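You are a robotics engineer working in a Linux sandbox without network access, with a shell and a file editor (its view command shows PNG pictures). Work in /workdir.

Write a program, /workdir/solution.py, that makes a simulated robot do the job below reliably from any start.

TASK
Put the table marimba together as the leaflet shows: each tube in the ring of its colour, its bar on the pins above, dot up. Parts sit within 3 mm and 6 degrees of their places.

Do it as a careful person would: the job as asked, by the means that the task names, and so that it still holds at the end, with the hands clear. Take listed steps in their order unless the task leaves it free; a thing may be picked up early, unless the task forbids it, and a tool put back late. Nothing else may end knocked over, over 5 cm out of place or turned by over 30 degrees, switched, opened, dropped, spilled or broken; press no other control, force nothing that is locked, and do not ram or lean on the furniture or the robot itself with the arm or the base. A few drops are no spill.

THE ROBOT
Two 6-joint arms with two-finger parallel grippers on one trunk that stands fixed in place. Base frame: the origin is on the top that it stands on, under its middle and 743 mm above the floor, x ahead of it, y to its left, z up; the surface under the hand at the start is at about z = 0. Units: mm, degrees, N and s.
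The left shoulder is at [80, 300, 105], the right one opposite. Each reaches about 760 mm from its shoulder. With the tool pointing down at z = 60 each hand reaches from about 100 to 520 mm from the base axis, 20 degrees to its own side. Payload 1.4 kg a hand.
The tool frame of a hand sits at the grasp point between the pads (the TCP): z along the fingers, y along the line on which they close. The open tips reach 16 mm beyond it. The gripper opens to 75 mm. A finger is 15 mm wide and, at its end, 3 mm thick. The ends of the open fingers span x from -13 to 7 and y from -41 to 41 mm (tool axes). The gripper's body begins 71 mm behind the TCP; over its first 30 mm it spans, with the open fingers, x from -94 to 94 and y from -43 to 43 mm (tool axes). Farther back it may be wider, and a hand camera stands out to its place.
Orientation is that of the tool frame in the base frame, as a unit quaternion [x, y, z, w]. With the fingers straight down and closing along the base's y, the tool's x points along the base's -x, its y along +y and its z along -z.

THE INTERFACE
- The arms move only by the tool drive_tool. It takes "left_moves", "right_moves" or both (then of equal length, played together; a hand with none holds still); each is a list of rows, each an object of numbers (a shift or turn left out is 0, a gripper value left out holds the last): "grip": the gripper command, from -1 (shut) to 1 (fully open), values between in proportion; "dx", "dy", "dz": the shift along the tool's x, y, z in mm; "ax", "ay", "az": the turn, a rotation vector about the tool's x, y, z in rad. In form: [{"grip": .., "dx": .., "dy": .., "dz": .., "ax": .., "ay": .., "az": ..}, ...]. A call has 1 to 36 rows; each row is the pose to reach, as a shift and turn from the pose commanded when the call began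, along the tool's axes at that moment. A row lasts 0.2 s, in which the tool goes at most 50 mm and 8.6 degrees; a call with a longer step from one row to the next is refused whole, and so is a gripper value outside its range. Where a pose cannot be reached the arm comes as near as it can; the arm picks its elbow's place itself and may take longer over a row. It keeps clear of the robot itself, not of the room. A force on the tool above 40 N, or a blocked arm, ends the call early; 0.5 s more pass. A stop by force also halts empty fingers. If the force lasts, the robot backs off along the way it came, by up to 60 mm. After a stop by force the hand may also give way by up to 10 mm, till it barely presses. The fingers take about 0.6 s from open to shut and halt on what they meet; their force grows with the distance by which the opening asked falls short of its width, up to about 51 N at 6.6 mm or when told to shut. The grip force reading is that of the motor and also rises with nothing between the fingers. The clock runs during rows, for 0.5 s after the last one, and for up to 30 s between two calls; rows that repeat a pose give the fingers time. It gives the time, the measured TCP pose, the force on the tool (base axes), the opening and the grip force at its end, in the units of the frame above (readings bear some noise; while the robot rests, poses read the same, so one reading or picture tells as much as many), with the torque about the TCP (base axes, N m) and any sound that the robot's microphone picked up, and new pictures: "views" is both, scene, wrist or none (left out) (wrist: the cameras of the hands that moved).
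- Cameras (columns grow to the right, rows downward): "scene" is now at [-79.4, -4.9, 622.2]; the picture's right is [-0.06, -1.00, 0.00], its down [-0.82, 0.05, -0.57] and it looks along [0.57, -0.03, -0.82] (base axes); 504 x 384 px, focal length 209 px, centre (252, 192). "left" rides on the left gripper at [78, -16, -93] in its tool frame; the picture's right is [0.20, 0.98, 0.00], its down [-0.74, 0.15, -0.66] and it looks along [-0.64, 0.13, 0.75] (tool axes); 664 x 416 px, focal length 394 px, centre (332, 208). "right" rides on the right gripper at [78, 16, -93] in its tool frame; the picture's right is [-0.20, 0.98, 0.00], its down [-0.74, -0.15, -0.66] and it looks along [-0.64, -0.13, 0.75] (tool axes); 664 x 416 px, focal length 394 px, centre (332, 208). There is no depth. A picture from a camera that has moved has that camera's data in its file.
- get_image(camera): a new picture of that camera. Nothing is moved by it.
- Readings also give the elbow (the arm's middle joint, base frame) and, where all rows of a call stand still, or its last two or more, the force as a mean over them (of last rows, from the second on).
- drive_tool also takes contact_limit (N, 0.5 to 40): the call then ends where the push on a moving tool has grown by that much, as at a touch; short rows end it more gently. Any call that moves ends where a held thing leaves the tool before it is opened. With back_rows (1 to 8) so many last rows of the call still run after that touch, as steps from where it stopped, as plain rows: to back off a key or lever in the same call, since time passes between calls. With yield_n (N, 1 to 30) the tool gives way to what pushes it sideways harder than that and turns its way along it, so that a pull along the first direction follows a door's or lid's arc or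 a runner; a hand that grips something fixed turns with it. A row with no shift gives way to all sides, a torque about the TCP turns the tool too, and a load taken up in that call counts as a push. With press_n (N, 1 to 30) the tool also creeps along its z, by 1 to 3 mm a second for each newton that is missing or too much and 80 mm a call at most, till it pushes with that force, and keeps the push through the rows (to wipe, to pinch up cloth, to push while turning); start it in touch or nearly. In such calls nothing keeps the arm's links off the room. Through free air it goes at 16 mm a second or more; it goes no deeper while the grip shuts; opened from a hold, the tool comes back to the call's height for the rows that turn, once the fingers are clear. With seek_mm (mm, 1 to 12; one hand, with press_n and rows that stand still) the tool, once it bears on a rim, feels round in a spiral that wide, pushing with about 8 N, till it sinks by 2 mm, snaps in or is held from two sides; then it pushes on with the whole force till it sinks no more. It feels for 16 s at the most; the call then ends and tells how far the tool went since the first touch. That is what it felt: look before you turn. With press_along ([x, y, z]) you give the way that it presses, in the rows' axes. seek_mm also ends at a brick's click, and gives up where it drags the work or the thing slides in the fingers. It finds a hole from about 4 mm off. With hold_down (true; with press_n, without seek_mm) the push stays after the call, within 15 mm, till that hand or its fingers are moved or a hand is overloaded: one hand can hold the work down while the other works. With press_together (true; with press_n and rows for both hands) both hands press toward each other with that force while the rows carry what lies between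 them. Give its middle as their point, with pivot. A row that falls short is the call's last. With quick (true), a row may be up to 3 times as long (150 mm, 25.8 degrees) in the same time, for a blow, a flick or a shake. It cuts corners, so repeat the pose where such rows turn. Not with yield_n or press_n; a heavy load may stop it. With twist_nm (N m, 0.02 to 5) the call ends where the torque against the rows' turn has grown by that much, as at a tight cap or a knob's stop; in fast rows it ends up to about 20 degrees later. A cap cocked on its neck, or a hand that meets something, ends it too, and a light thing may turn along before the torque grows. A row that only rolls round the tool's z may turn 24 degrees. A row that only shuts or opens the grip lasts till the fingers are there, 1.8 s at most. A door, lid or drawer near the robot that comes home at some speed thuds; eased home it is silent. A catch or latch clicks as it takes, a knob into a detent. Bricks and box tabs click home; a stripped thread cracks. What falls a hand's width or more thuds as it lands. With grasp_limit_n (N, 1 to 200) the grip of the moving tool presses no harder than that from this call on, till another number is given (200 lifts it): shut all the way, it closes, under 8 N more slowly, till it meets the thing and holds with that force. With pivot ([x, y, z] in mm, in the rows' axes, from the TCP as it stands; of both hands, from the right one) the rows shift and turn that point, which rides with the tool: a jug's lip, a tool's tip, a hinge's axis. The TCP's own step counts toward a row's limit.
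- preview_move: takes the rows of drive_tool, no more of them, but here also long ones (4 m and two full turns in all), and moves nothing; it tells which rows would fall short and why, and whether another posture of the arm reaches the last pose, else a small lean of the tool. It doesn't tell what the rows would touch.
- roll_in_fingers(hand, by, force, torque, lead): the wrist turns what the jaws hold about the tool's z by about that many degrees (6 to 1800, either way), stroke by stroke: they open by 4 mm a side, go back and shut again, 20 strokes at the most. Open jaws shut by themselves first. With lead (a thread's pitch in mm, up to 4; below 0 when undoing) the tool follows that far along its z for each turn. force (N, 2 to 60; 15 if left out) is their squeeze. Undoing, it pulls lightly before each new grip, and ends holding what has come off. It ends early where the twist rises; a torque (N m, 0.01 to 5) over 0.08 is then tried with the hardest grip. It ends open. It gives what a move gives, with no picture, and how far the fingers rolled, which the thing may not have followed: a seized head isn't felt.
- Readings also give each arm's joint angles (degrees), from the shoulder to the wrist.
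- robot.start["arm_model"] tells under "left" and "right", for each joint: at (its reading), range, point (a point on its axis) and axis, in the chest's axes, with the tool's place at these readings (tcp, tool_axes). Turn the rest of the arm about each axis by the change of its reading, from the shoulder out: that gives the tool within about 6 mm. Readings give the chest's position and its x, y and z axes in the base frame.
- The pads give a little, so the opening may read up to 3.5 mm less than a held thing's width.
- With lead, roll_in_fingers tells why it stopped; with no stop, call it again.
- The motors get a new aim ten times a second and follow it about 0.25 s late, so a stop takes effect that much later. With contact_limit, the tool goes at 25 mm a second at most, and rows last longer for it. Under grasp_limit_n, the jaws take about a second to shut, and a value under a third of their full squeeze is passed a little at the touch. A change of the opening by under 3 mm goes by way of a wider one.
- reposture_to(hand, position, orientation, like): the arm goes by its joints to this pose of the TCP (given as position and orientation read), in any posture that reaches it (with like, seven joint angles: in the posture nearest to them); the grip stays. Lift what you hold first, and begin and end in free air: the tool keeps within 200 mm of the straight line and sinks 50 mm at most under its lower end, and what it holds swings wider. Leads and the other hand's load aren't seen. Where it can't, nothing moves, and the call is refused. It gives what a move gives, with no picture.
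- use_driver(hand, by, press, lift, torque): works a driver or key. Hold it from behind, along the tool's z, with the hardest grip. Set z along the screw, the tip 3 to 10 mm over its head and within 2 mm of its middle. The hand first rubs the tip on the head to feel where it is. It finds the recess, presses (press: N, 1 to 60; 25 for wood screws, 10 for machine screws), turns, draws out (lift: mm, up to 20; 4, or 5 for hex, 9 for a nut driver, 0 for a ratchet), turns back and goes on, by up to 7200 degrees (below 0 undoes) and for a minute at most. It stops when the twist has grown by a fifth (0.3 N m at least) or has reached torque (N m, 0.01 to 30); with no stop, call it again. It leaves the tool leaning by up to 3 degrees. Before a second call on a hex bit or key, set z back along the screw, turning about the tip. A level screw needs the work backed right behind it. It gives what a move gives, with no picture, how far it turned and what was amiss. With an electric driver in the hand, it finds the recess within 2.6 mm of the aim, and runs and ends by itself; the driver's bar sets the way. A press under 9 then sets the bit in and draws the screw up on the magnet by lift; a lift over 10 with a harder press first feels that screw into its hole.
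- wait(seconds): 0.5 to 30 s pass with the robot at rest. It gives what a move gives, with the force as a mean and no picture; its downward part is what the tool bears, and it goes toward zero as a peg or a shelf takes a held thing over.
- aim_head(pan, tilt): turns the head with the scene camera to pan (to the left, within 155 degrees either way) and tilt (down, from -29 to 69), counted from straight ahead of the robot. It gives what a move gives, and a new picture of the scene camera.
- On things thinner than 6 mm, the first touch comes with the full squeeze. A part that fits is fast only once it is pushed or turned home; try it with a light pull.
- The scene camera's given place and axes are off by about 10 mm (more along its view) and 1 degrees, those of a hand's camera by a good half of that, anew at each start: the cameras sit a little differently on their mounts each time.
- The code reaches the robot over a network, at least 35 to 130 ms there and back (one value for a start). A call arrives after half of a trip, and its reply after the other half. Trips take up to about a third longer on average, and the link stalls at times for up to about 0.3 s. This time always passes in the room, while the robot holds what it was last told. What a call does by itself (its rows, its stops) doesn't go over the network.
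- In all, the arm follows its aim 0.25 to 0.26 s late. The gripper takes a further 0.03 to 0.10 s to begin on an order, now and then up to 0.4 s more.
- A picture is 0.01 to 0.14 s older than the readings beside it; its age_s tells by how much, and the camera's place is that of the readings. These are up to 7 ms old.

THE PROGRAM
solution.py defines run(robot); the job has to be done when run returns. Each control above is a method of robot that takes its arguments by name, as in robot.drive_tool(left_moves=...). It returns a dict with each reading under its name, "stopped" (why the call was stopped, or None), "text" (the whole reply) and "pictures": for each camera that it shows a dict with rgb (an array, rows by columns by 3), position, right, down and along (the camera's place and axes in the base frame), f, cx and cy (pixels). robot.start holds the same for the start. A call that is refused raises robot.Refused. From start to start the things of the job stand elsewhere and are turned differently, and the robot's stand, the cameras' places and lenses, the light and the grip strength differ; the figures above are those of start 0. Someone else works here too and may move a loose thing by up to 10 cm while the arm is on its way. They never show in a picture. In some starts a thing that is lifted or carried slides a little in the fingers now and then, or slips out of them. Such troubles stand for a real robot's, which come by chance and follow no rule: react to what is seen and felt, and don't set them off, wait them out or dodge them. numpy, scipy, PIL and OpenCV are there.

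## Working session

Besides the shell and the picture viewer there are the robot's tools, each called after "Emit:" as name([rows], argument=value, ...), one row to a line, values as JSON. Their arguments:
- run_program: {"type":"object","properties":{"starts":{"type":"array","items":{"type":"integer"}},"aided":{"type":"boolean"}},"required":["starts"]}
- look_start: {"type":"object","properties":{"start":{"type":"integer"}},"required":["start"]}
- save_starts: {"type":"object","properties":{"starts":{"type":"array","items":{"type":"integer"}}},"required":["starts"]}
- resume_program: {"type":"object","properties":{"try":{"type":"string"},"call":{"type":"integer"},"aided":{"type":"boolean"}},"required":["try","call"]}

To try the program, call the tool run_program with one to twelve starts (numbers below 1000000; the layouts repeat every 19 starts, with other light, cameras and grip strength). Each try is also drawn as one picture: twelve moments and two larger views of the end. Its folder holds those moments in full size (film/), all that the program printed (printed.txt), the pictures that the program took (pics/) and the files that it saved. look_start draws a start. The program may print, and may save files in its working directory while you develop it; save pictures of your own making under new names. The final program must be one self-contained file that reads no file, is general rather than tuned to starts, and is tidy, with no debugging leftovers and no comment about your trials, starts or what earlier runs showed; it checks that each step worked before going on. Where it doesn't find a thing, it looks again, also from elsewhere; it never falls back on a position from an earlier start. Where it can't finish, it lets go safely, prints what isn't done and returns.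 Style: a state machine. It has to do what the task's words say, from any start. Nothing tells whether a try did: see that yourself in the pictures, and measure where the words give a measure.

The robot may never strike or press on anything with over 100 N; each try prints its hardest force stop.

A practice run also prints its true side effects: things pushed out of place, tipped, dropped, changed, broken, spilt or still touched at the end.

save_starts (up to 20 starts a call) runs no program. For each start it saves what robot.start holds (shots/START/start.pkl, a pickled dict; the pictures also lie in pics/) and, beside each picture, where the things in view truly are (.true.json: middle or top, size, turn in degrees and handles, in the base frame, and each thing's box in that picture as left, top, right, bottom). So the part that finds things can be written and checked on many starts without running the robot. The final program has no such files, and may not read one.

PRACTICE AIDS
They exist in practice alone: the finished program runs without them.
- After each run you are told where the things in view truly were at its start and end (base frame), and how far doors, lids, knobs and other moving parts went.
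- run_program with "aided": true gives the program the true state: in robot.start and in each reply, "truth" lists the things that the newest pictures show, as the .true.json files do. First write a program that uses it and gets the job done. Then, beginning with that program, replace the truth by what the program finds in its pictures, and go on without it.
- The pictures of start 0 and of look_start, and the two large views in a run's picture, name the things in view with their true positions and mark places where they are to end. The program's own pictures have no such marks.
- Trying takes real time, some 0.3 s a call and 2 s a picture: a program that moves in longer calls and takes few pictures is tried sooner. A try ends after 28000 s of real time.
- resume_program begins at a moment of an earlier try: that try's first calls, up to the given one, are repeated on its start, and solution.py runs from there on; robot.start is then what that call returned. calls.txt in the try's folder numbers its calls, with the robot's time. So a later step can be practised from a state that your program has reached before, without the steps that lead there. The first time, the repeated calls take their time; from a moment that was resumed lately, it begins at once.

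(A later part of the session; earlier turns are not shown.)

```bash
cd /workdir; cat src/47_things.py src/50_arm.py src/55_plan.py
```

```text
# ---------------------------------------------------------------- the things of the job

PICK_OPENING, RELEASE_OPENING, BOARD_OPENING = 50.0, 46.0, 32.0


def resting(T, shift, degrees):
    """The covariance, in its own axes, of a thing that rests on the table in the pose T."""
    return carried(pose(rotation=T[:3, :3].T), spread((shift, shift, 0.3), (0.05, 0.05, degrees)))


def pinch(point, pitch, spot):
    """The tool, tipped about its closing line, with the spot between its pads at the point."""
    return pose(point) @ turned(Y, 180 - pitch) @ pose(-np.array(spot))


def tip_height(tool):
    """The height of the fingertips' lowest corner."""
    return apply(tool, [(7, 0, 16), (-5, 0, 16), (-17, 0, 2)])[..., 2].min(axis=-1)


class Thing(Body):
    """A rigid thing with its solids and its edges. found tells whether its pose is known."""

    found, last_seen = False, None

    def lose(self):
        if self.found:
            self.found, self.last_seen = False, self.place()

    def obstacles(self):
        return moved(self.place(), self.solids) if self.found else []

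    def slack(self):
        """The covariance of a push that the thing may have had."""
        if self.parent is None:
            return resting(self.local, 10, 7)
        if isinstance(self.parent, Frame):
            return spread(5, 5)
        return carried(inverse(self.local), spread((6, 1, 6), (3, 8, 4)))

    def shows_its_colour(self, picture, T):
        return True


class Frame(Thing):
    name, solids = "frame", FRAME_SOLIDS + PINS

    def __init__(self, belief):
        super().__init__(belief)
        self.seated = []

    def obstacles(self):
        """While the frame is lost, all the room where it may be counts."""
        if self.found or self.last_seen is None:
            return super().obstacles()
        return moved(self.last_seen, [box((-END_OUT - 100, -END_HALF - 100, 0), (END_OUT + 100, END_HALF + 100, PIN_Z))])

    def edges(self, eye):
        """Its own edges and, counting less, those of the parts in it."""
        models = [frame_edges(eye)]
        for part in self.seated:
            model = placed(part.local, part.edges(apply(inverse(part.local), eye)))
            models.append(model._replace(length=0.3 * model.length))
        return joined(models)


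class Part(Thing):
    """A tube or a bar.

    rests are its poses on the table, the proper one first. grasps are tool poses in its axes, spins
    the turns that leave it as it is, and slants the ways in which the closing fingers may stand
    askew, each with a cost. seat is its pose in the frame; it enters the seat at the height entry
    over that, and the points keys lead the way.
    """

    width = 2 * BAR_HALF

    def __init__(self, belief, index):
        super().__init__(belief)
        self.index, self.name = index, f"{COLOURS[index]} {type(self).__name__.lower()}"

    def upright(self):
        return self.place()[2, 2] > 0.9

    def in_seat(self):
        """Whether the part, riding on the frame, is well within what the task allows."""
        off = inverse(self.seat) @ self.local
        return np.linalg.norm(off[:3, 3]) < 2.8 and angle_between(off[:3, 2], Z) < 4.5

    def shows_its_colour(self, picture, T):
        return paint_at(picture, T, self.swatch(inverse(T)[:3, 3])) in (self.index, None)


class Tube(Part):
    spins, slants = turned(Z, np.arange(0, 360, 10.0)), [(np.eye(4), 0)]
    grasps = np.array([pinch(-COLLAR_HEIGHT / 2 * Z, pitch, (-2, 0, 5)) for pitch in np.arange(-115, 116, 5.0)])
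    grasp_costs = np.zeros(len(grasps))
    swatch = staticmethod(collar_swatch)

    def __init__(self, belief, index):
        super().__init__(belief, index)
        length = TUBE_LENGTHS[index]
        slope = np.degrees((COLLAR_RADIUS - TUBE_RADIUS) / (length - 15))
        self.rests = np.array([pose(length * Z), pose((length / 2, 0, COLLAR_RADIUS + 0.6)) @ turned(Y, 90 - slope)])
        self.seat = pose((seat_x(index), 0, SHELF_Z + COLLAR_RISE))
        self.entry, self.keys = length - COLLAR_RISE, np.array([-length * Z])
        self.solids = [cylinder(0, 0, -COLLAR_HEIGHT, 0, COLLAR_RADIUS), cylinder(0, 0, -length, 0, TUBE_RADIUS)]
        self.balls = np.array([[0, 0, -z, TUBE_RADIUS] for z in np.linspace(8, length - TUBE_RADIUS, 5)])

    def edges(self, eye):
        return tube_edges(eye, self.index)

    def opening(self, approach):
        return PICK_OPENING

    def release(self, grasps):
        """How high over its seat the part is let go, so that the fingertips stay off the frame."""
        return np.maximum(0, 2.5 - COLLAR_RISE - tip_height(grasps))

    def fallen(self, picture, camera):
        """Guesses at its pose if it lies on its side."""
        length = TUBE_LENGTHS[self.index]
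        for strip in spot_strips(picture, camera, TUBE_RADIUS, length - COLLAR_HEIGHT, 2 * TUBE_RADIUS):
            for way in (0, 180):
                T = strip @ flat_pose(0, 0, 0, way) @ pose(COLLAR_HEIGHT / 2 * X) @ self.rests[1]
                seen = inverse(camera) @ T
                if paint_at(picture, seen, collar_swatch(inverse(seen)[:3, 3])) == self.index:
                    yield T


class Bar(Part):
    spins = turned(Z, np.array([0.0, 180.0]))
    slants = [(pose(abs(lean) / 3 * Z, turn(Z, yaw) @ turn(X, lean)), abs(yaw) / 4 + abs(lean) / 3) for yaw, lean in
              [(0, 0), (0, 6), (0, -6), (12, 0), (-12, 0), (0, 11), (0, -11), (12, 6), (12, -6), (-12, 6), (-12, -6),
               (24, 0), (-24, 0), (24, 6), (24, -6), (-24, 6), (-24, -6)]]
    ways = np.array(list(itertools.product(np.arange(-25, 41, 5.0), np.arange(-60, 61, 12.0))))
    grasps = np.array([pinch((along, 0, 2.5 - BAR_THICK - tip_height(pinch(0 * Z, pitch, 0 * Z))), pitch, 0 * Z)
                       for pitch, along in ways])
    grasp_costs = ((ways[:, 1] + 4) / 20) ** 2
    rests = np.array([pose(BAR_THICK * Z)])

    def __init__(self, belief, index):
        super().__init__(belief, index)
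        half = BAR_LENGTHS[index] / 2
        self.seat = flat_pose(seat_x(index), 0, RAIL_Z + BAR_THICK, 90)
        self.entry = PIN_Z - RAIL_Z
        self.keys = np.array([(side * NODE * 2 * half, 0, -BAR_THICK) for side in (1, -1)])
        self.solids = [box((-half, -BAR_HALF, -BAR_THICK), (half, BAR_HALF, 0))]
        self.balls = np.array([[x, y, -7.5, 7.5] for x in np.linspace(7 - half, half - 7, 7) for y in (-11, 11)])

    def edges(self, eye):
        return bar_edges(eye, self.index)

    def swatch(self, eye):
        return DOT_SWATCH

    def opening(self, approach):
        return PICK_OPENING + 22 * abs(approach[0, 1])

    def release(self, grasps):
        return np.zeros(np.shape(grasps)[:-2])

    def fallen(self, picture, camera):
        return []


class Trouble(Exception):
    """A step that did not work out."""


def miss(T, goal, points):
    return np.linalg.norm((apply(T, points) - apply(goal, points)) * (1, 1, 0.5), axis=-1).max()


class Arm:
    """Drives one arm by joint postures and keeps what is known about its errors."""

    MOUNT_AXES = np.array([[0.2026, -0.7384, -0.6432], [0.9792, 0.1529, 0.1329], [0.0, -0.6568, 0.7540]])
    MOUNT_SPREAD = spread((3.6, 3.6, 6.3), 0.3)
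    PARKED = np.array([-25.0, -30.0, 95.0, 75.0, 90.0, 0.0])
    OFFSETS, SAG, PLAY = np.array([1.0, 1.0, 1.0, 2.5, 2.5, 3.5]), np.array([0, 0.4, 0.5, 0.5, 0.3, 0]), 0.13

    def __init__(self, robot, side, belief):
        self.robot, self.side, self.belief = robot, side, belief
        self.chain = Chain(robot.start, side)
        self.parent = Body(belief, covariance=carried(pose(self.chain.foot), spread((7, 7, 2), (0.5, 0.5, 0.01))))
        self.errors = np.zeros((3, 6))
        belief.enrol(self, np.diag(np.r_[self.OFFSETS, self.SAG, np.full(6, self.PLAY)] ** 2))
        s = self.chain.sign
        axes = Rotation.from_matrix(self.MOUNT_AXES * np.outer((1, s, 1), (s, 1, 1))).as_matrix()
        self.camera = Body(belief, self, pose((77.5, -16 * s, -93), axes), self.MOUNT_SPREAD)
        self.q = self.chain.posture(robot.start, side)
        self.aim, self.load = self.q.copy(), None
        self.read(robot.start)

    def levers(self, q):
        """The arm of the hand's weight about each joint, in units of 400 mm."""
        links = self.chain.links(q)
        centre = apply(links[6], (-20, 0, -100))
        return np.stack([(np.cross(Z, centre - T[..., :3, 3]) * (T[..., :3, :3] @ axis)).sum(axis=-1) / 400
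                         for T, axis in zip(links, self.chain.axes)], axis=-1)

    def true_angles(self, q):
        return q + self.errors[0] + self.errors[1] * self.levers(q) + self.errors[2]

    def tool(self, q):
        """Where the tool truly is when the joints read q."""
        return self.parent.local @ self.chain.tool(self.true_angles(q))

    def solve(self, T):
        """The joint readings at which the tool truly is at T."""
        angles = self.chain.solve(inverse(self.parent.local) @ T)
        return 2 * angles - self.true_angles(angles - self.errors[0]) - self.errors[0]

    def place(self):
        return self.tool(self.q)

    def sensitivity(self):
        J = adjoint(self.parent.local) @ self.chain.jacobian(self.true_angles(self.q))
        return np.hstack([J, J * self.levers(self.q), J])

    def correct(self, change):
        self.errors += change.reshape(3, 6)

    def travel_to(self, q):
        """The gears' play is forgotten as the joints move on."""
        keep = np.exp(-np.linalg.norm(q - self.q) / 30 - 0.02)
        self.errors[2] *= keep
        self.belief.fade(slice(self.slot.stop - 6, self.slot.stop), keep, (1 - keep ** 2) * self.PLAY ** 2 * np.eye(6))
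        self.q = q

    def read(self, reply):
        self.travel_to(self.chain.posture(reply, self.side))
        self.opening = reply[self.side + "_gripper_width"]
        self.force = np.array(reply[self.side + "_contact_force"])
        self.shot = reply["pictures"].get(self.side)

    def friction(self, q):
        """Degrees by which each joint stops short of its aim."""
        return np.array([0.23, 0.1, 0.25, 0.35, 0.33, 0.38]) + np.abs(self.levers(q)) * [0, 0.5, 0.25, 0.3, 0, 0]

    def paced(self, postures, pace):
        """Rows' postures along a path, easing in and out."""
        path = densified(postures, 2.0)
        tools = self.chain.tool(path)
        steps = inverse(tools[:-1]) @ tools[1:]
        effort = np.max([np.linalg.norm(steps[:, :3, 3], axis=1) / 33,
                         np.degrees(Rotation.from_matrix(steps[:, :3, :3]).magnitude()) / 5.6,
                         np.abs(np.diff(path, axis=0)).max(axis=1) / 6], axis=0) / pace
        done = np.r_[0, np.cumsum(effort + 1e-9)]
        n = int(np.ceil(done[-1])) + 2
        speeds = np.minimum(np.minimum(np.arange(1, n + 1), np.arange(n, 0, -1)) / 2.5, 1)
        speeds = np.r_[speeds[:n // 2], np.ones(int(np.ceil(max(done[-1] - speeds.sum(), 0)))), speeds[n // 2:]]
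        marks = np.cumsum(speeds) / speeds.sum() * done[-1]
        return np.stack([np.interp(marks, done, path[:, j]) for j in range(6)], axis=1)

    def drive(self, postures, opening=None, look=False, pace=1.0, touching=False):
        """Moves through the postures, leading each joint by its friction."""
        lead = np.clip(self.aim - self.q, -self.friction(self.q), self.friction(self.q))
        start = self.aim - lead
        goals = self.paced([start, *postures], pace)
        aims = []
        for goal, step, friction in zip(goals, np.diff(np.vstack([start, goals]), axis=0), self.friction(goals)):
            lead = np.clip(lead + step * friction / 0.12, -friction, friction)
            aims.append(goal + lead)
        aims.append(aims[-1])
        for k in range(0, len(aims), 36):
            self.send(aims[k:k + 36], opening, look and k + 36 >= len(aims))
        if not touching:
            self.aim = self.aim + (0.9 if np.abs(self.q - start).max() > 8 else 0.6) * (self.q - goals[-1])

    def send(self, aims, opening=None, look=False):
        """One call of the robot, whose rows count from the pose last commanded."""
        rows = []
        for step in inverse(self.chain.tool(self.aim)) @ self.chain.tool(np.array(aims)):
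            values = np.r_[step[:3, 3], Rotation.from_matrix(step[:3, :3]).as_rotvec()]
            rows.append(dict(zip(("dx", "dy", "dz", "ax", "ay", "az"), values.tolist())))
            if opening is not None:
                rows[-1]["grip"] = float(np.clip(opening / 37.5 - 1, -1, 1))
        reply = self.robot.drive_tool(**{self.side + "_moves": rows}, views="wrist" if look else "none")
        self.read(reply)
        self.aim = self.q.copy() if reply["stopped"] else np.array(aims[-1])
        if reply["stopped"]:
            raise Trouble(f"the {self.side} arm was stopped: {reply['stopped']}")

    def line_to(self, T, **options):
        """Moves the tool straight to a pose."""
        start = self.place()
        twist = to_twist(inverse(start) @ T)
        postures = self.solve(np.array([start @ from_twist(twist * t) for t in (0.25, 0.5, 0.75, 1.0)]))
        if self.chain.margin(postures[-1]) < -1.5 or np.isnan(postures).any():
            raise Trouble("a pose is out of reach")
        self.drive(np.clip(postures, self.chain.low + 0.5, self.chain.high - 0.5), **options)

    def settle(self, T, points, tolerance, tries=4):
        """Moves to a pose, and again until the points (tool axes) are there; heights count half."""
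        for _ in range(tries):
            self.line_to(T)
            if miss(self.place(), T, points) < tolerance:
                break

    def holds(self):
        return self.load is not None and 6 < self.opening < self.load.width + 8

    def parked(self):
        return np.allclose(self.q, self.PARKED, atol=3)

    def set_opening(self, opening, look=False):
        self.send([self.aim] * 5, opening, look)

    def picture(self):
        """What the hand's camera shows now, blind where the fingers are."""
        if self.shot is None:
            self.shot = self.robot.get_image(camera=self.side)["pictures"][self.side]
        picture = Picture(self.shot)
        return picture.but(picture.covered(inverse(self.camera.local), hand_hulls(self.opening)))

    def outlook(self):
        """A picture that is blind wherever the hand and its load are in the way."""
        picture = Picture(self.robot.start["pictures"][self.side])
        held = moved(self.load.local, self.load.solids) if self.load else []
        hulls = hand_hulls(self.opening if self.load else 75) + [corners(solid) for solid in held]
        return picture.but(picture.covered(inverse(self.camera.local), hulls, 14))

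    def fit_fingers(self, picture):
        """Learns how the camera sits on the hand from the outline of the open fingers."""
        T, _, covariance = self.belief.expect(self.camera, self)
        model = finger_edges(self.opening)
        picture.blind[:] = 0
        brightness = np.linalg.norm(picture.lab - FINGER_GREY * LAB_WEIGHTS, axis=2)
        first = picture.but(lab=2 * np.clip(brightness, 6, 18)[..., None] * X).search(model, T, 2 * covariance, 300)
        fit = picture.refine(lambda eye: model._replace(step=0 * model.step), first, T, covariance)
        if fit.quality > 0.8:
            self.belief.learn(self.camera, self, fit)
        return fit.quality > 0.8


# ---------------------------------------------------------------- planning

STAND_OFF, HOVER, DRAG_STEP = 70.0, 5.0, 20.0
HANDLE = (END_IN + END_OUT) / 2
FOOTPRINT = np.array([(x, y, 12) for x in np.linspace(-END_OUT, END_OUT, 12) for y in np.linspace(-END_HALF, END_HALF, 7)])
LANDMARKS = np.array([(seat_x(i), side * rail_y(seat_x(i)), RAIL_Z) for i in range(5) for side in (-1, 0, 1)])
MAST = [cylinder(0, 0, 0, 60, 56)] + moved(turned(Y, -9), [cylinder(0, 0, 0, 420, 28), cylinder(0, 0, 420, 700, 28)])


def arm_foot(arm):
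    x, y, _ = arm.chain.foot
    return [cylinder(x, y, 0, 150, 45), box((x - 38, y - 102, 0), (x + 38, y + 102, 14))]


def arm_solids(arm, q=None):
    """Coarse solids around a whole arm, as it stands or in another posture."""
    centres, radii = arm_balls(arm, arm.q if q is None else q, 75.0)
    large = np.r_[np.flatnonzero(radii > 21), 0, len(FINGER_BALLS), len(FINGER_BALLS) - 1, 2 * len(FINGER_BALLS) - 1]
    sizes = np.maximum(radii[large] + 10, 35)
    return arm_foot(arm) + [cylinder(x, y, z - r, z + r, r) for (x, y, z), r in zip(centres[large], sizes)]


def arm_balls(arm, q, opening, load=None):
    """Centres and radii of the balls that cover the arm and what it holds; those of the hand come first."""
    links = [arm.parent.local @ T for T in arm.chain.links(arm.true_angles(q))]
    finger = FINGER_BALLS + [0, opening / 2, 0, 0]
    hand = [finger, finger * [1, -1, 1, 1], HAND_BALLS * [1, arm.chain.sign, 1, 1]]
    if load is not None:
        hand.append(np.c_[apply(load.local, load.balls[:, :3]), load.balls[:, 3]])
    groups = [(links[6], np.vstack(hand))] + [(links[j], LINK_BALLS[j]) for j in (3, 2, 1)]
    return (np.concatenate([apply(T, balls[:, :3]) for T, balls in groups], axis=-2),
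            np.concatenate([balls[:, 3] for _, balls in groups]))


def room_for(arm, q, obstacles, opening, load=None):
    """For each posture, the gaps to the nearest obstacle and to the table."""
    centres, radii = arm_balls(arm, q, opening, load)
    gaps = (clearance(centres, obstacles, 90.0) - radii).min(axis=-1)
    hand, sizes = centres[..., :-6, :], radii[:-6]
    own = clearance(hand, arm_foot(arm), 90.0) - sizes
    upper_arm = np.linalg.norm(hand[..., None, :] - centres[..., None, -3:-1, :], axis=-1) - sizes[:, None] - 45
    gaps = np.minimum(gaps, np.minimum(own.min(axis=-1), upper_arm.min(axis=(-1, -2))))
    return gaps, (hand[..., 2] - sizes).min(axis=-1)


def tilt_of(tool):
    return angle_between(tool[..., :3, 2], -Z)


def stretch_costs(arm, tools, obstacles, opening, least_gap=4.0):
    """How awkward each sequence of tool poses (along the first axis) is; infinite where it can't be done."""
    costs = np.full(tools.shape[1:-2], np.inf)
    index = np.flatnonzero((tilt_of(tools[0]) < 67) & (np.abs(tools[0, ..., 2, 1]) < 0.25))
    tools = tools.reshape(len(tools), -1, 4, 4)[:, index]
    q = arm.solve(tools)
    margin = arm.chain.margin(q).min(axis=0)
    index, tools, q, margin = index[margin > 2], tools[:, margin > 2], q[:, margin > 2], margin[margin > 2]
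    awkward = (tilt_of(tools[0]) / 27) ** 2 + 4 * np.clip(1 - margin / 10, 0, 1) ** 2
    if obstacles is not None and len(index):
        gap, height = (v.min(axis=0) for v in room_for(arm, q, obstacles, opening))
        crowding = 4 * np.clip(1 - gap / 25, 0, 1) ** 2 + ((q[0, :, 4] - 90) / 50) ** 2
        awkward += np.where((gap > least_gap) & (height > 0), crowding, np.inf)
    costs.flat[index] = awkward
    return costs


def travel_cost(a, b):
    return np.linalg.norm((a - b) * (1, 1, 1, 0.6, 0.4, 0.3), axis=-1)


def sway(arm, q):
    """Degrees by which the load would lean in each posture."""
    return angle_between((arm.tool(q) @ arm.load.local)[..., :3, 2], Z) if arm.load else np.zeros(len(q))


def find_path(arm, goal, obstacles, rng):
    """Postures that lead to the goal well above the table and clear of everything, or None."""
    ends, load = np.array([arm.q, goal]), arm.load
    end_gaps, end_heights = room_for(arm, ends, obstacles, arm.opening, load)
    paths = [ends]
    for _ in range(250):
        size = rng.uniform(0.1, 1)
        rise = size * rng.uniform((0, -40, -30, -20, 0, 0), (0, 0, 20, 10, 0, 0), (2, 6))
        detour = rng.normal(0, 1, 6) * (10, 15, 15, 15, 20, 20) * size * (rng.random() < 0.5)
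        via = np.clip(ends + rise, arm.chain.low + 3, arm.chain.high - 3)
        middle = np.clip(via.mean(axis=0) + detour, arm.chain.low + 3, arm.chain.high - 3)
        paths.append(np.array([ends[0], via[0], middle, via[1], ends[1]]))
    paths.sort(key=lambda path: travel_cost(path[1:], path[:-1]).sum() + sway(arm, path).max())
    for wanted, slope, floor in ((30, 0.2, 125), (15, 0.05, 40)):
        for path in paths:
            q = densified(path, 2.5)
            if arm.chain.margin(q).min() < min(2.0, arm.chain.margin(ends).min()) - 0.1:
                continue
            tips = arm.tool(q)[:, :3, 3]
            away = np.linalg.norm(tips[:, None] - tips[[0, -1]], axis=2)
            gaps, heights = room_for(arm, q, obstacles, arm.opening, load)
            if (np.all(gaps > np.minimum(wanted, (end_gaps - 3 + slope * away).min(axis=1)))
                    and np.all(heights > np.minimum(floor, (end_heights - 3 + 2 * slope * away).min(axis=1)))):
                return path[1:]
    return None


def raised(arm, tool, key, rise):
    """The posture with the tool higher; tipped outward about a point (tool axes) if the wrist needs that."""
    point = apply(tool, key) + rise * Z
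    axis = unit(np.cross(point - arm.chain.foot, Z))
    q = arm.solve(pose(point) @ turned(axis, np.arange(0, 40, 2.0)) @ pose(rise * Z - point) @ tool)
    possible = arm.chain.margin(q) > 1.5
    if not possible.any():
        raise Trouble("a pose is out of reach")
    return q[possible.argmax()]


def sharpness(cameras, picture, points):
    """From 0 to 1, how well a hand's camera at each pose shows each point."""
    Q = apply(inverse(cameras), points)
    rays = cameras[..., None, :3, 3] - points
    distance = np.linalg.norm(rays, axis=-1)
    return (picture.open_at(picture.project(Q), 25) * (Q[..., 2] > 60) * np.clip((720 - distance) / 480, 0, 1)
            * np.clip((rays[..., 2] / distance - 0.42) / 0.3, 0, 1))


def trail(start, end, heading, steps):
    """The frame's poses while one end board is led along a straight line and the other trails."""
    poses = [start]
    for _ in range(steps):
        handle = apply(poses[-1], end * HANDLE * X) + DRAG_STEP * turn(Z, heading)[:, 0]
        axis = end * unit(handle - apply(poses[-1], -end * HANDLE * X))
        poses.append(flat_pose(*(handle - end * HANDLE * axis), np.degrees(np.arctan2(axis[1], axis[0]))))
    return np.array(poses)
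```

```bash
cd /workdir; cat src/60_workplace.py src/65_planner.py
```

```text
# ---------------------------------------------------------------- keeping track of everything

View = namedtuple("View", "camera picture")


class Workplace:
    """The arms, the things and the table, as far as the pictures have shown them."""

    def __init__(self, robot):
        self.robot, self.belief = robot, Belief()
        self.arms = [Arm(robot, side, self.belief) for side in ("left", "right")]
        self.head = Body(self.belief)
        self.scene_camera = Body(self.belief, self.head, covariance=spread((8, 8, 14), 1.1))
        self.frame = Frame(self.belief)
        self.parts = [kind(self.belief, i) for kind in (Tube, Bar) for i in range(5)]
        self.things = [self.frame] + self.parts
        self.table, self.fences, self.scenes = Table(), None, []
        self.footholds = [(0, 0, 0)] + [arm.chain.foot for arm in self.arms]

    def other(self, arm):
        return self.arms[arm is self.arms[0]]

    def loose(self):
        """The parts that are not yet in the frame, in the leaflet's order."""
        return [part for part in self.parts if part not in self.frame.seated]

    def solids(self, *but):
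        return [solid for thing in self.things if thing not in but for solid in thing.obstacles()]

    def obstacles(self, arm, *but):
        """All that the arm has to keep clear of, with the other arm taken as parked."""
        other = self.other(arm)
        return MAST + self.fences + arm_solids(other, other.PARKED) + self.solids(arm.load, *but)

    def hand_view(self, arm):
        picture = arm.picture()
        return View(arm.camera, picture.but(self.mask(arm.camera, picture, MAST + arm_solids(self.other(arm)))))

    def scene_view(self, pan, tilt):
        picture = Picture(self.robot.aim_head(pan=pan, tilt=tilt)["pictures"]["scene"])
        self.head.local = picture.told
        robot = MAST[:-1] + [solid for arm in self.arms for solid in arm_solids(arm)]
        self.scenes.append(picture.but(self.mask(self.scene_camera, picture, robot)))
        return View(self.scene_camera, self.scenes[-1])

    @staticmethod
    def mask(camera, picture, solids, border=0):
        return picture.covered(inverse(camera.place()), [corners(solid) for solid in solids], border)

    def map_table(self):
        """Draws the table anew from the newest scene pictures."""
        self.table = Table()
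        for picture in self.scenes:
            self.head.local = picture.told
            self.add_to_map(View(self.scene_camera, picture))

    def add_to_map(self, view):
        """Enters what a view shows of the table, leaving out what is known to stand on it."""
        self.table.read(view.picture.but(self.mask(*view, self.solids(), 4)), view.camera.place())

    def prospects(self):
        """For each cell of the table's grid, how likely a lost part is to be there."""
        table, grid = self.table, self.table.GRID
        top = table.within(np.r_[grid[table.room(~table.bare) > 25], self.footholds]) | ~table.seen
        near = np.any([np.linalg.norm(grid - arm.chain.foot, axis=-1) < 640 for arm in self.arms], axis=0)
        fixed = MAST + self.fences + [solid for arm in self.arms for solid in arm_foot(arm)]
        free = (clearance(grid + 30 * Z, fixed + self.solids()) > 10) & (grid[..., 0] > -20)
        likely = np.where(table.seen, np.where(table.bare, 0.004, np.where(table.wooden, 1.0, 0.2)), 0.05)
        haunts = [np.exp(-0.5 * (np.linalg.norm((grid - part.last_seen[:3, 3])[..., :2], axis=-1) / 130) ** 2)
                  for part in self.parts if not part.found and part.last_seen is not None]
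        return cv2.blur(likely * (top & near & free) * (1 + 20 * sum(haunts)), (3, 3))

    def shape(self, thing):
        """The thing's edges that nothing else hides, as a function of the eye."""
        others = moved(inverse(thing.place()), self.solids(thing))

        def visible(eye):
            model = thing.edges(eye)
            return chosen(model, ~hidden(eye, model.points + 2 * unit(eye - model.points), others, 0.5))
        return visible

    def track(self, view, thing, least=GOOD_FIT):
        """Fits the thing where it is expected or close by. True if it is there, None if too little shows to tell."""
        camera, picture = view
        T, _, covariance = self.belief.expect(camera, thing)
        shape = self.shape(thing)
        uv, _, weight, _ = picture.trace(shape(inverse(T)[:3, 3]), T)
        shown = picture.open_at(uv) & (weight > 0)
        if weight[shown].sum() < ENOUGH_EDGES:
            return None
        telling = shown.sum() > 0.3 * len(thing.edges(inverse(T)[:3, 3]).points)
        fit = picture.find(shape, T, covariance)
        change = to_twist(fit.pose @ inverse(T))
        strained = change @ np.linalg.solve(covariance, change) > 25
        if telling and (strained or fit.quality < 0.88):
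            loose = picture.find(shape, T, covariance + carried(T, thing.slack()))
            if loose.quality > least + 0.1 and loose.support > (0.95 if strained else 1.12) * fit.support:
                if np.linalg.norm(loose.pose[:3, 3] - T[:3, 3]) > 25 and not thing.shows_its_colour(picture, loose.pose):
                    return False
                thing.doubt(thing.slack())
                fit, strained = loose, False
        if strained or fit.quality < least or fit.support < ENOUGH_EDGES / 2:
            return False if telling else None
        self.belief.learn(camera, thing, fit)
        return True

    def track_load(self, view, part):
        """Fits a held part, which may have slid or swung between the pads."""
        held = part.local
        part.doubt(spread(0.15, 0.15))
        if self.track(view, part):
            return True
        for swing in (20, -20, 40, -40, 60, -60):
            part.put(part.parent, pose(8 * Z) @ turned(Y, swing) @ pose(-8 * Z) @ held, part.slack())
            if self.track(view, part, SURE_FIT):
                return True
        part.put(part.parent, held, part.slack() / 4)
        return False

    def confirm(self, view, thing, guess, least=SURE_FIT, parent=None):
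        """Takes a guess at a lost thing for its pose if its edges are there."""
        before = thing.parent, thing.local
        thing.put(parent, guess, resting(guess, 25, 6) if parent is None else spread(4, 4))
        T, _, covariance = self.belief.expect(view.camera, thing)
        fit = view.picture.refine(self.shape(thing), T, T, covariance, (9, 7, 5, 3, 2, 2))
        if fit.quality > least and fit.support > ENOUGH_EDGES and thing.shows_its_colour(view.picture, fit.pose):
            self.belief.learn(view.camera, thing, fit)
            thing.found = True
            self.footholds.append(thing.place()[:3, 3])
        else:
            thing.parent, thing.local = before
        return thing.found

    def find_frame(self, view, least=GOOD_FIT):
        covered = [part.index for part in self.frame.seated if isinstance(part, Bar)]
        self.frame.lose()
        return any(self.confirm(view, self.frame, guess, least)
                   for guess in spot_frame(view.picture, view.camera.place(), covered))

    def find_parts(self, view):
        """Looks for the lost parts wherever the picture shows no known thing, and in their seats."""
        camera, known = view.camera.place(), self.solids()
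        picture = view.picture.but(self.mask(*view, known))
        for spot, kind in ((spot_tubes, Tube), (spot_bars, Bar)):
            lost = {part.index: part for part in self.parts if isinstance(part, kind) and not part.found}
            for index, guess in spot(picture, camera) if lost else ():
                if index in lost and not lost[index].found:
                    self.confirm(view, lost[index], guess)
        for part in self.parts:
            if not part.found and part.last_seen is not None:
                if not any(self.confirm(view, part, guess) for guess in part.fallen(picture, camera)):
                    self.confirm(view, part, part.seat, parent=self.frame)

    def scan(self, view):
        """Checks all that the picture shows, and looks in it for what is missing."""
        if self.track(view, self.frame) is False and not self.find_frame(view):
            raise Trouble("the frame is not where it was")
        for part in self.loose():
            free = part.found and part.parent in (None, self.frame)
            if free and self.well_seen(view, part) and self.track(view, part) is False:
                part.lose()
        self.find_parts(view)

    def well_seen(self, view, part):
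        eye, points = view.camera.place()[:3, 3], part.place()[None, :3, 3]
        return (sharpness(view.camera.place(), view.picture, points)[0] > 0.3
                and not hidden(eye, points, self.solids(part), 10)[0])


# An errand takes a part with the tool at approach (the part's axes) to a spot on the table or, for None, its seat.
Errand = namedtuple("Errand", "cost part arm grasp approach spot")
# A drag leads the frame through poses with the tool at grasp (the frame's axes).
Drag = namedtuple("Drag", "cost arm grasp poses")
NO_ERRAND, NO_DRAG = Errand(np.inf, *[None] * 5), Drag(np.inf, *[None] * 3)


def cheapest(options):
    return min(options, key=lambda option: option.cost)


class Planner:
    """Chooses arms, grasps, spots and viewpoints. Costs tell how awkward they are."""

    HAND_POINTS = np.array([(0, 0, 0), (-90, 0, -70), (0, 60, -70)], float)

    def __init__(self, work):
        self.work, self.rng = work, np.random.default_rng(0)
        self.snags = []

    def picking(self, arm, part, place, *ignored, slanted=True):
        """For each grasp: the cost of taking the part from a place, and the tool's best pose in the part's axes."""
        obstacles = self.work.obstacles(arm, part, *ignored)
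        best, approaches = np.full(len(part.grasps), np.inf), part.grasps.copy()
        for slant, slant_cost in part.slants if slanted else part.slants[:1]:
            index = np.flatnonzero(best > slant_cost + 1)
            centres = pose(part.grasps[index, :3, 3])
            tools = part.spins[:, None] @ centres @ slant @ inverse(centres) @ part.grasps[index]
            at = place @ tools
            stretch = np.array([at, at @ pose(-STAND_OFF * Z), pose(30 * Z) @ at])
            costs = stretch_costs(arm, stretch, obstacles, part.opening(slant)) + slant_cost
            for snag in self.snags:
                apart = np.linalg.norm(apply(at, self.HAND_POINTS) - apply(snag, self.HAND_POINTS), axis=-1).max(axis=-1)
                costs += 8 * np.exp(-(apart / 35) ** 2)
            better = costs.min(axis=0) < best[index]
            best[index[better]] = costs.min(axis=0)[better]
            approaches[index[better]] = tools[costs.argmin(axis=0), np.arange(len(index))][better]
        return best, approaches

    def seating(self, arm, part, grasps, frame, rough=False):
        """For each grasp: the cost of seating the part, and its best spin."""
        at = frame @ part.seat @ part.spins[:, None] @ grasps
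        stretch = np.array([pose((part.entry + HOVER) * Z) @ at, pose(part.release(grasps)[:, None] * Z) @ at])
        obstacles = None
        if not rough:
            earlier = self.work.parts[:self.work.parts.index(part)]
            inside = [solid for other in earlier for solid in moved(other.seat, other.solids)] + Frame.solids
            obstacles = self.work.obstacles(arm, self.work.frame, part, *earlier) + moved(frame, inside)
        costs = stretch_costs(arm, stretch, obstacles, RELEASE_OPENING, -1.0) + (tilt_of(grasps) / 25) ** 2
        if not rough:
            lens = arm.outlook()
            Q = apply(inverse(stretch[0] @ arm.camera.local) @ frame, LANDMARKS)
            costs += 6 * np.exp(-(lens.open_at(lens.project(Q)) & (Q[..., 2] > 30)).sum(axis=-1) / 3)
        return costs.min(axis=0), part.spins[costs.argmin(axis=0)]

    def seat_costs(self, part, frame, rough=False):
        return np.array([self.seating(arm, part, part.grasps, frame, rough)[0] for arm in self.work.arms]) + part.grasp_costs

    def direct(self, part):
        """The errand that takes the part straight to its seat."""
        seats, options = self.seat_costs(part, self.work.frame.place()), [NO_ERRAND]
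        for arm, seat in zip(self.work.arms, seats):
            costs, approaches = self.picking(arm, part, part.place())
            g = (costs + seat).argmin()
            options.append(Errand(costs[g] + seat[g], part, arm, part.grasps[g], approaches[g], None))
        return cheapest(options)

    def free_spots(self, part, rests, avoid):
        """Poses for the part on bare table, always drawn in the same order, and how crowded each is."""
        work, table, rng = self.work, self.work.table, np.random.default_rng(0)
        room = table.room(table.seen & ~table.bare) * table.within(np.array(work.footholds))
        cells = rng.permutation(table.GRID.reshape(-1, 3))
        yaws, ways = rng.uniform(0, 360, len(cells)), rng.integers(len(rests), size=len(cells))
        index = np.flatnonzero(table.at(table.bare & (room > 35), cells))[:2000]
        spots = flat_pose(*cells[index].T, yaws[index]) @ rests[ways[index]]
        points = apply(spots, part.balls[:, :3])
        obstacles = MAST + work.fences + work.solids(part) + avoid + [s for arm in work.arms for s in arm_foot(arm)]
        gaps = (clearance(points, obstacles, 110.0) - part.balls[:, 3]).min(axis=1)
        free = (gaps > 30) & (table.at(room, points).min(axis=1) > 30)
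        return spots[free], 3 * np.clip(1 - gaps[free] / 90, 0, 1)

    def relay(self, part, frame, avoid):
        """The first errand on the easiest way, by spots on the table, to the seat in the frame at that pose."""
        arms, best = self.work.arms, NO_ERRAND
        picks = [self.picking(arm, part, part.place()) for arm in arms]
        first = np.array([costs for costs, _ in picks]) + part.grasp_costs / 2
        seats = self.seat_costs(part, frame)
        spots, crowding = self.free_spots(part, part.rests[:1] if part.upright() else part.rests, avoid)
        holds = []
        for n in range(1, min(len(spots), 240) + 1):
            if np.isinf(first.min()) or best.cost < 12 + n / 5:
                break
            holds.append([self.picking(arm, part, spots[n - 1], slanted=False)[0] for arm in arms])
            if n % 40 == 0 or n == len(spots):
                there = np.array(holds).reshape(n, -1)
                hops = np.array([(there + costs + np.tile(part.grasp_costs, 2) / 2).min(axis=1) for costs in there]) + 6
                onward = np.minimum((there + seats.ravel()).min(axis=1), 200) + crowding[:n]
                for _ in range(3):
                    onward = np.minimum(onward, (hops + onward).min(axis=1) + crowding[:n])
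                costs = first + np.array(holds) + onward[:, None, None]
                k, a, g = np.unravel_index(costs.argmin(), costs.shape)
                best = Errand(costs[k, a, g], part, arms[a], part.grasps[g], picks[a][1][g], spots[k])
        return best

    def make_room(self, part):
        """The errand that takes away a neighbour which keeps both hands from the part."""
        for other in sorted(self.work.loose(), key=lambda p: np.linalg.norm(p.place()[:2, 3] - part.place()[:2, 3]))[1:4]:
            if any(np.isfinite(self.picking(arm, part, part.place(), other)[0].min()) for arm in self.work.arms):
                return self.relay(other, self.work.frame.place(), [cylinder(*part.place()[:2, 3], 0, 100, 120)])
        return NO_ERRAND

    def setting_down(self, arm, spot):
        """The pose on the table for what the arm holds: the spot if that can be reached, else a free one."""
        part = arm.load
        spots, costs = (values[:80] for values in self.free_spots(part, part.rests, []))
        costs = costs + 10 * (spots[:, 2, 2] < 0.9)
        if spot is not None:
            spots, costs = np.r_[[spot], spots], np.r_[-20, costs]
        places = spots[:, None] @ part.spins
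        at = places @ inverse(part.local)
        stretch = np.array([at, at @ pose(-40 * Z), pose(30 * Z) @ at])
        costs = stretch_costs(arm, stretch, self.work.obstacles(arm), PICK_OPENING) + costs[:, None]
        if not np.isfinite(costs).any():
            raise Trouble(f"there is no place to put the {part.name} down")
        return places[np.unravel_index(costs.argmin(), costs.shape)]

    def reach_cost(self, frame):
        """How awkward the worst of the seats that are left would be with the frame at that pose."""
        loose = self.work.loose()
        bars = [part for part in loose if isinstance(part, Bar)]
        return max(self.seat_costs(part, frame, rough=True).min() for part in {loose[0], *bars[::2], loose[-1]})

    def swept(self, poses):
        return [solid for T in poses for solid in moved(T, [box((-END_OUT, -END_HALF, 0), (END_OUT, END_HALF, PIN_Z))])]

    def in_the_way(self, poses):
        """The parts that the frame would meet."""
        first, later = self.swept(poses[:1]), self.swept(poses[1:])
        gaps = {part: [(clearance(apply(part.place(), part.balls[:, :3]), solids) - part.balls[:, 3]).min()
                       for solids in (first, later)] for part in self.work.loose()}
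        return [part for part, (now, then) in gaps.items() if then < min(20, now - 3)]

    def drag(self):
        """The least pull at an end board that brings every seat within easy reach."""
        work, table, start = self.work, self.work.table, self.work.frame.place()
        room = table.room(table.seen & ~table.bare)
        fixed = MAST + work.fences + [solid for arm in work.arms for solid in arm_foot(arm)]
        best = NO_DRAG
        for end, swerve in itertools.product((1, -1), range(-105, 106, 15)):
            poses = trail(start, end, yaw_of(start) + 90 * (1 - end) + swerve, 15)
            points = apply(poses, FOOTPRINT)
            gaps = np.minimum(clearance(points, fixed), table.at(room, points)).min(axis=1)
            grasps = np.array([flat_pose(end * HANDLE, 0, 0, side) @ pinch(0 * Z, pitch, 0 * Z)
                               for side in (90, -90) for pitch in range(-20, 41, 10)])
            grasps = pose((SHELF_Z + 2.5 - tip_height(grasps))[:, None] * Z) @ grasps
            for n in range(2, len(poses)):
                stretch = np.r_[poses[:n + 1, None] @ grasps, poses[[0, n], None] @ grasps @ pose(-35 * Z)]
                obstacles = [work.obstacles(arm, work.frame, *work.frame.seated) for arm in work.arms]
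                holds = np.array([stretch_costs(arm, stretch, solids, BOARD_OPENING) for arm, solids in zip(work.arms, obstacles)])
                cost = holds.min() / 2 + n / 4 + abs(swerve) / 90 + 1.5 * len(self.in_the_way(poses[:n + 1]))
                if gaps[n] < min(22, gaps[0] - 6) or cost >= best.cost:
                    break
                a, g = np.unravel_index(holds.argmin(), holds.shape)
                best = cheapest([best, Drag(cost + 2 * self.reach_cost(poses[n]), work.arms[a], grasps[g], poses[:n + 1])])
        return best

    def lookouts(self, arm, points, weights, then=None, roll=(-110, 110), height=135.0):
        """Safe postures from which the hand's camera sees much of the points, best first: (gain, posture)."""
        q = self.rng.uniform((-115, -45, 25, 10, 35, roll[0]), (130, 55, 140, 85, 145, roll[1]), (5000, 6))
        if then is not None:
            q[2000:] = then + self.rng.normal(size=(3000, 6)) * (12, 18, 18, 20, 20, 30)
        q = q[(arm.chain.margin(q) > 3) & (np.abs(arm.chain.tool(q)[:, 2, 3] - height - 130) < 130) & (sway(arm, q) < 22)]
        cameras = arm.tool(q) @ arm.camera.local
        seen = sharpness(cameras, arm.outlook(), points)
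        detours = travel_cost(arm.q, q) / 1000 + (0 if then is None else travel_cost(q, then) / 120)
        order = np.argsort(-(seen @ weights) * np.exp(-detours))[:400]
        obstacles = self.work.obstacles(arm)
        gaps, heights = room_for(arm, q[order], obstacles, arm.opening, arm.load)
        order = order[(gaps > 40) & (heights > height)][:30]
        screens = MAST + moved(self.work.frame.place(), FRAME_SOLIDS) + arm_foot(arm)
        gains = [(seen[i] * ~hidden(cameras[i, :3, 3], points, screens)) @ weights * np.exp(-detours[i]) for i in order]
        return sorted(zip(gains, q[order]), key=lambda option: -option[0])
```

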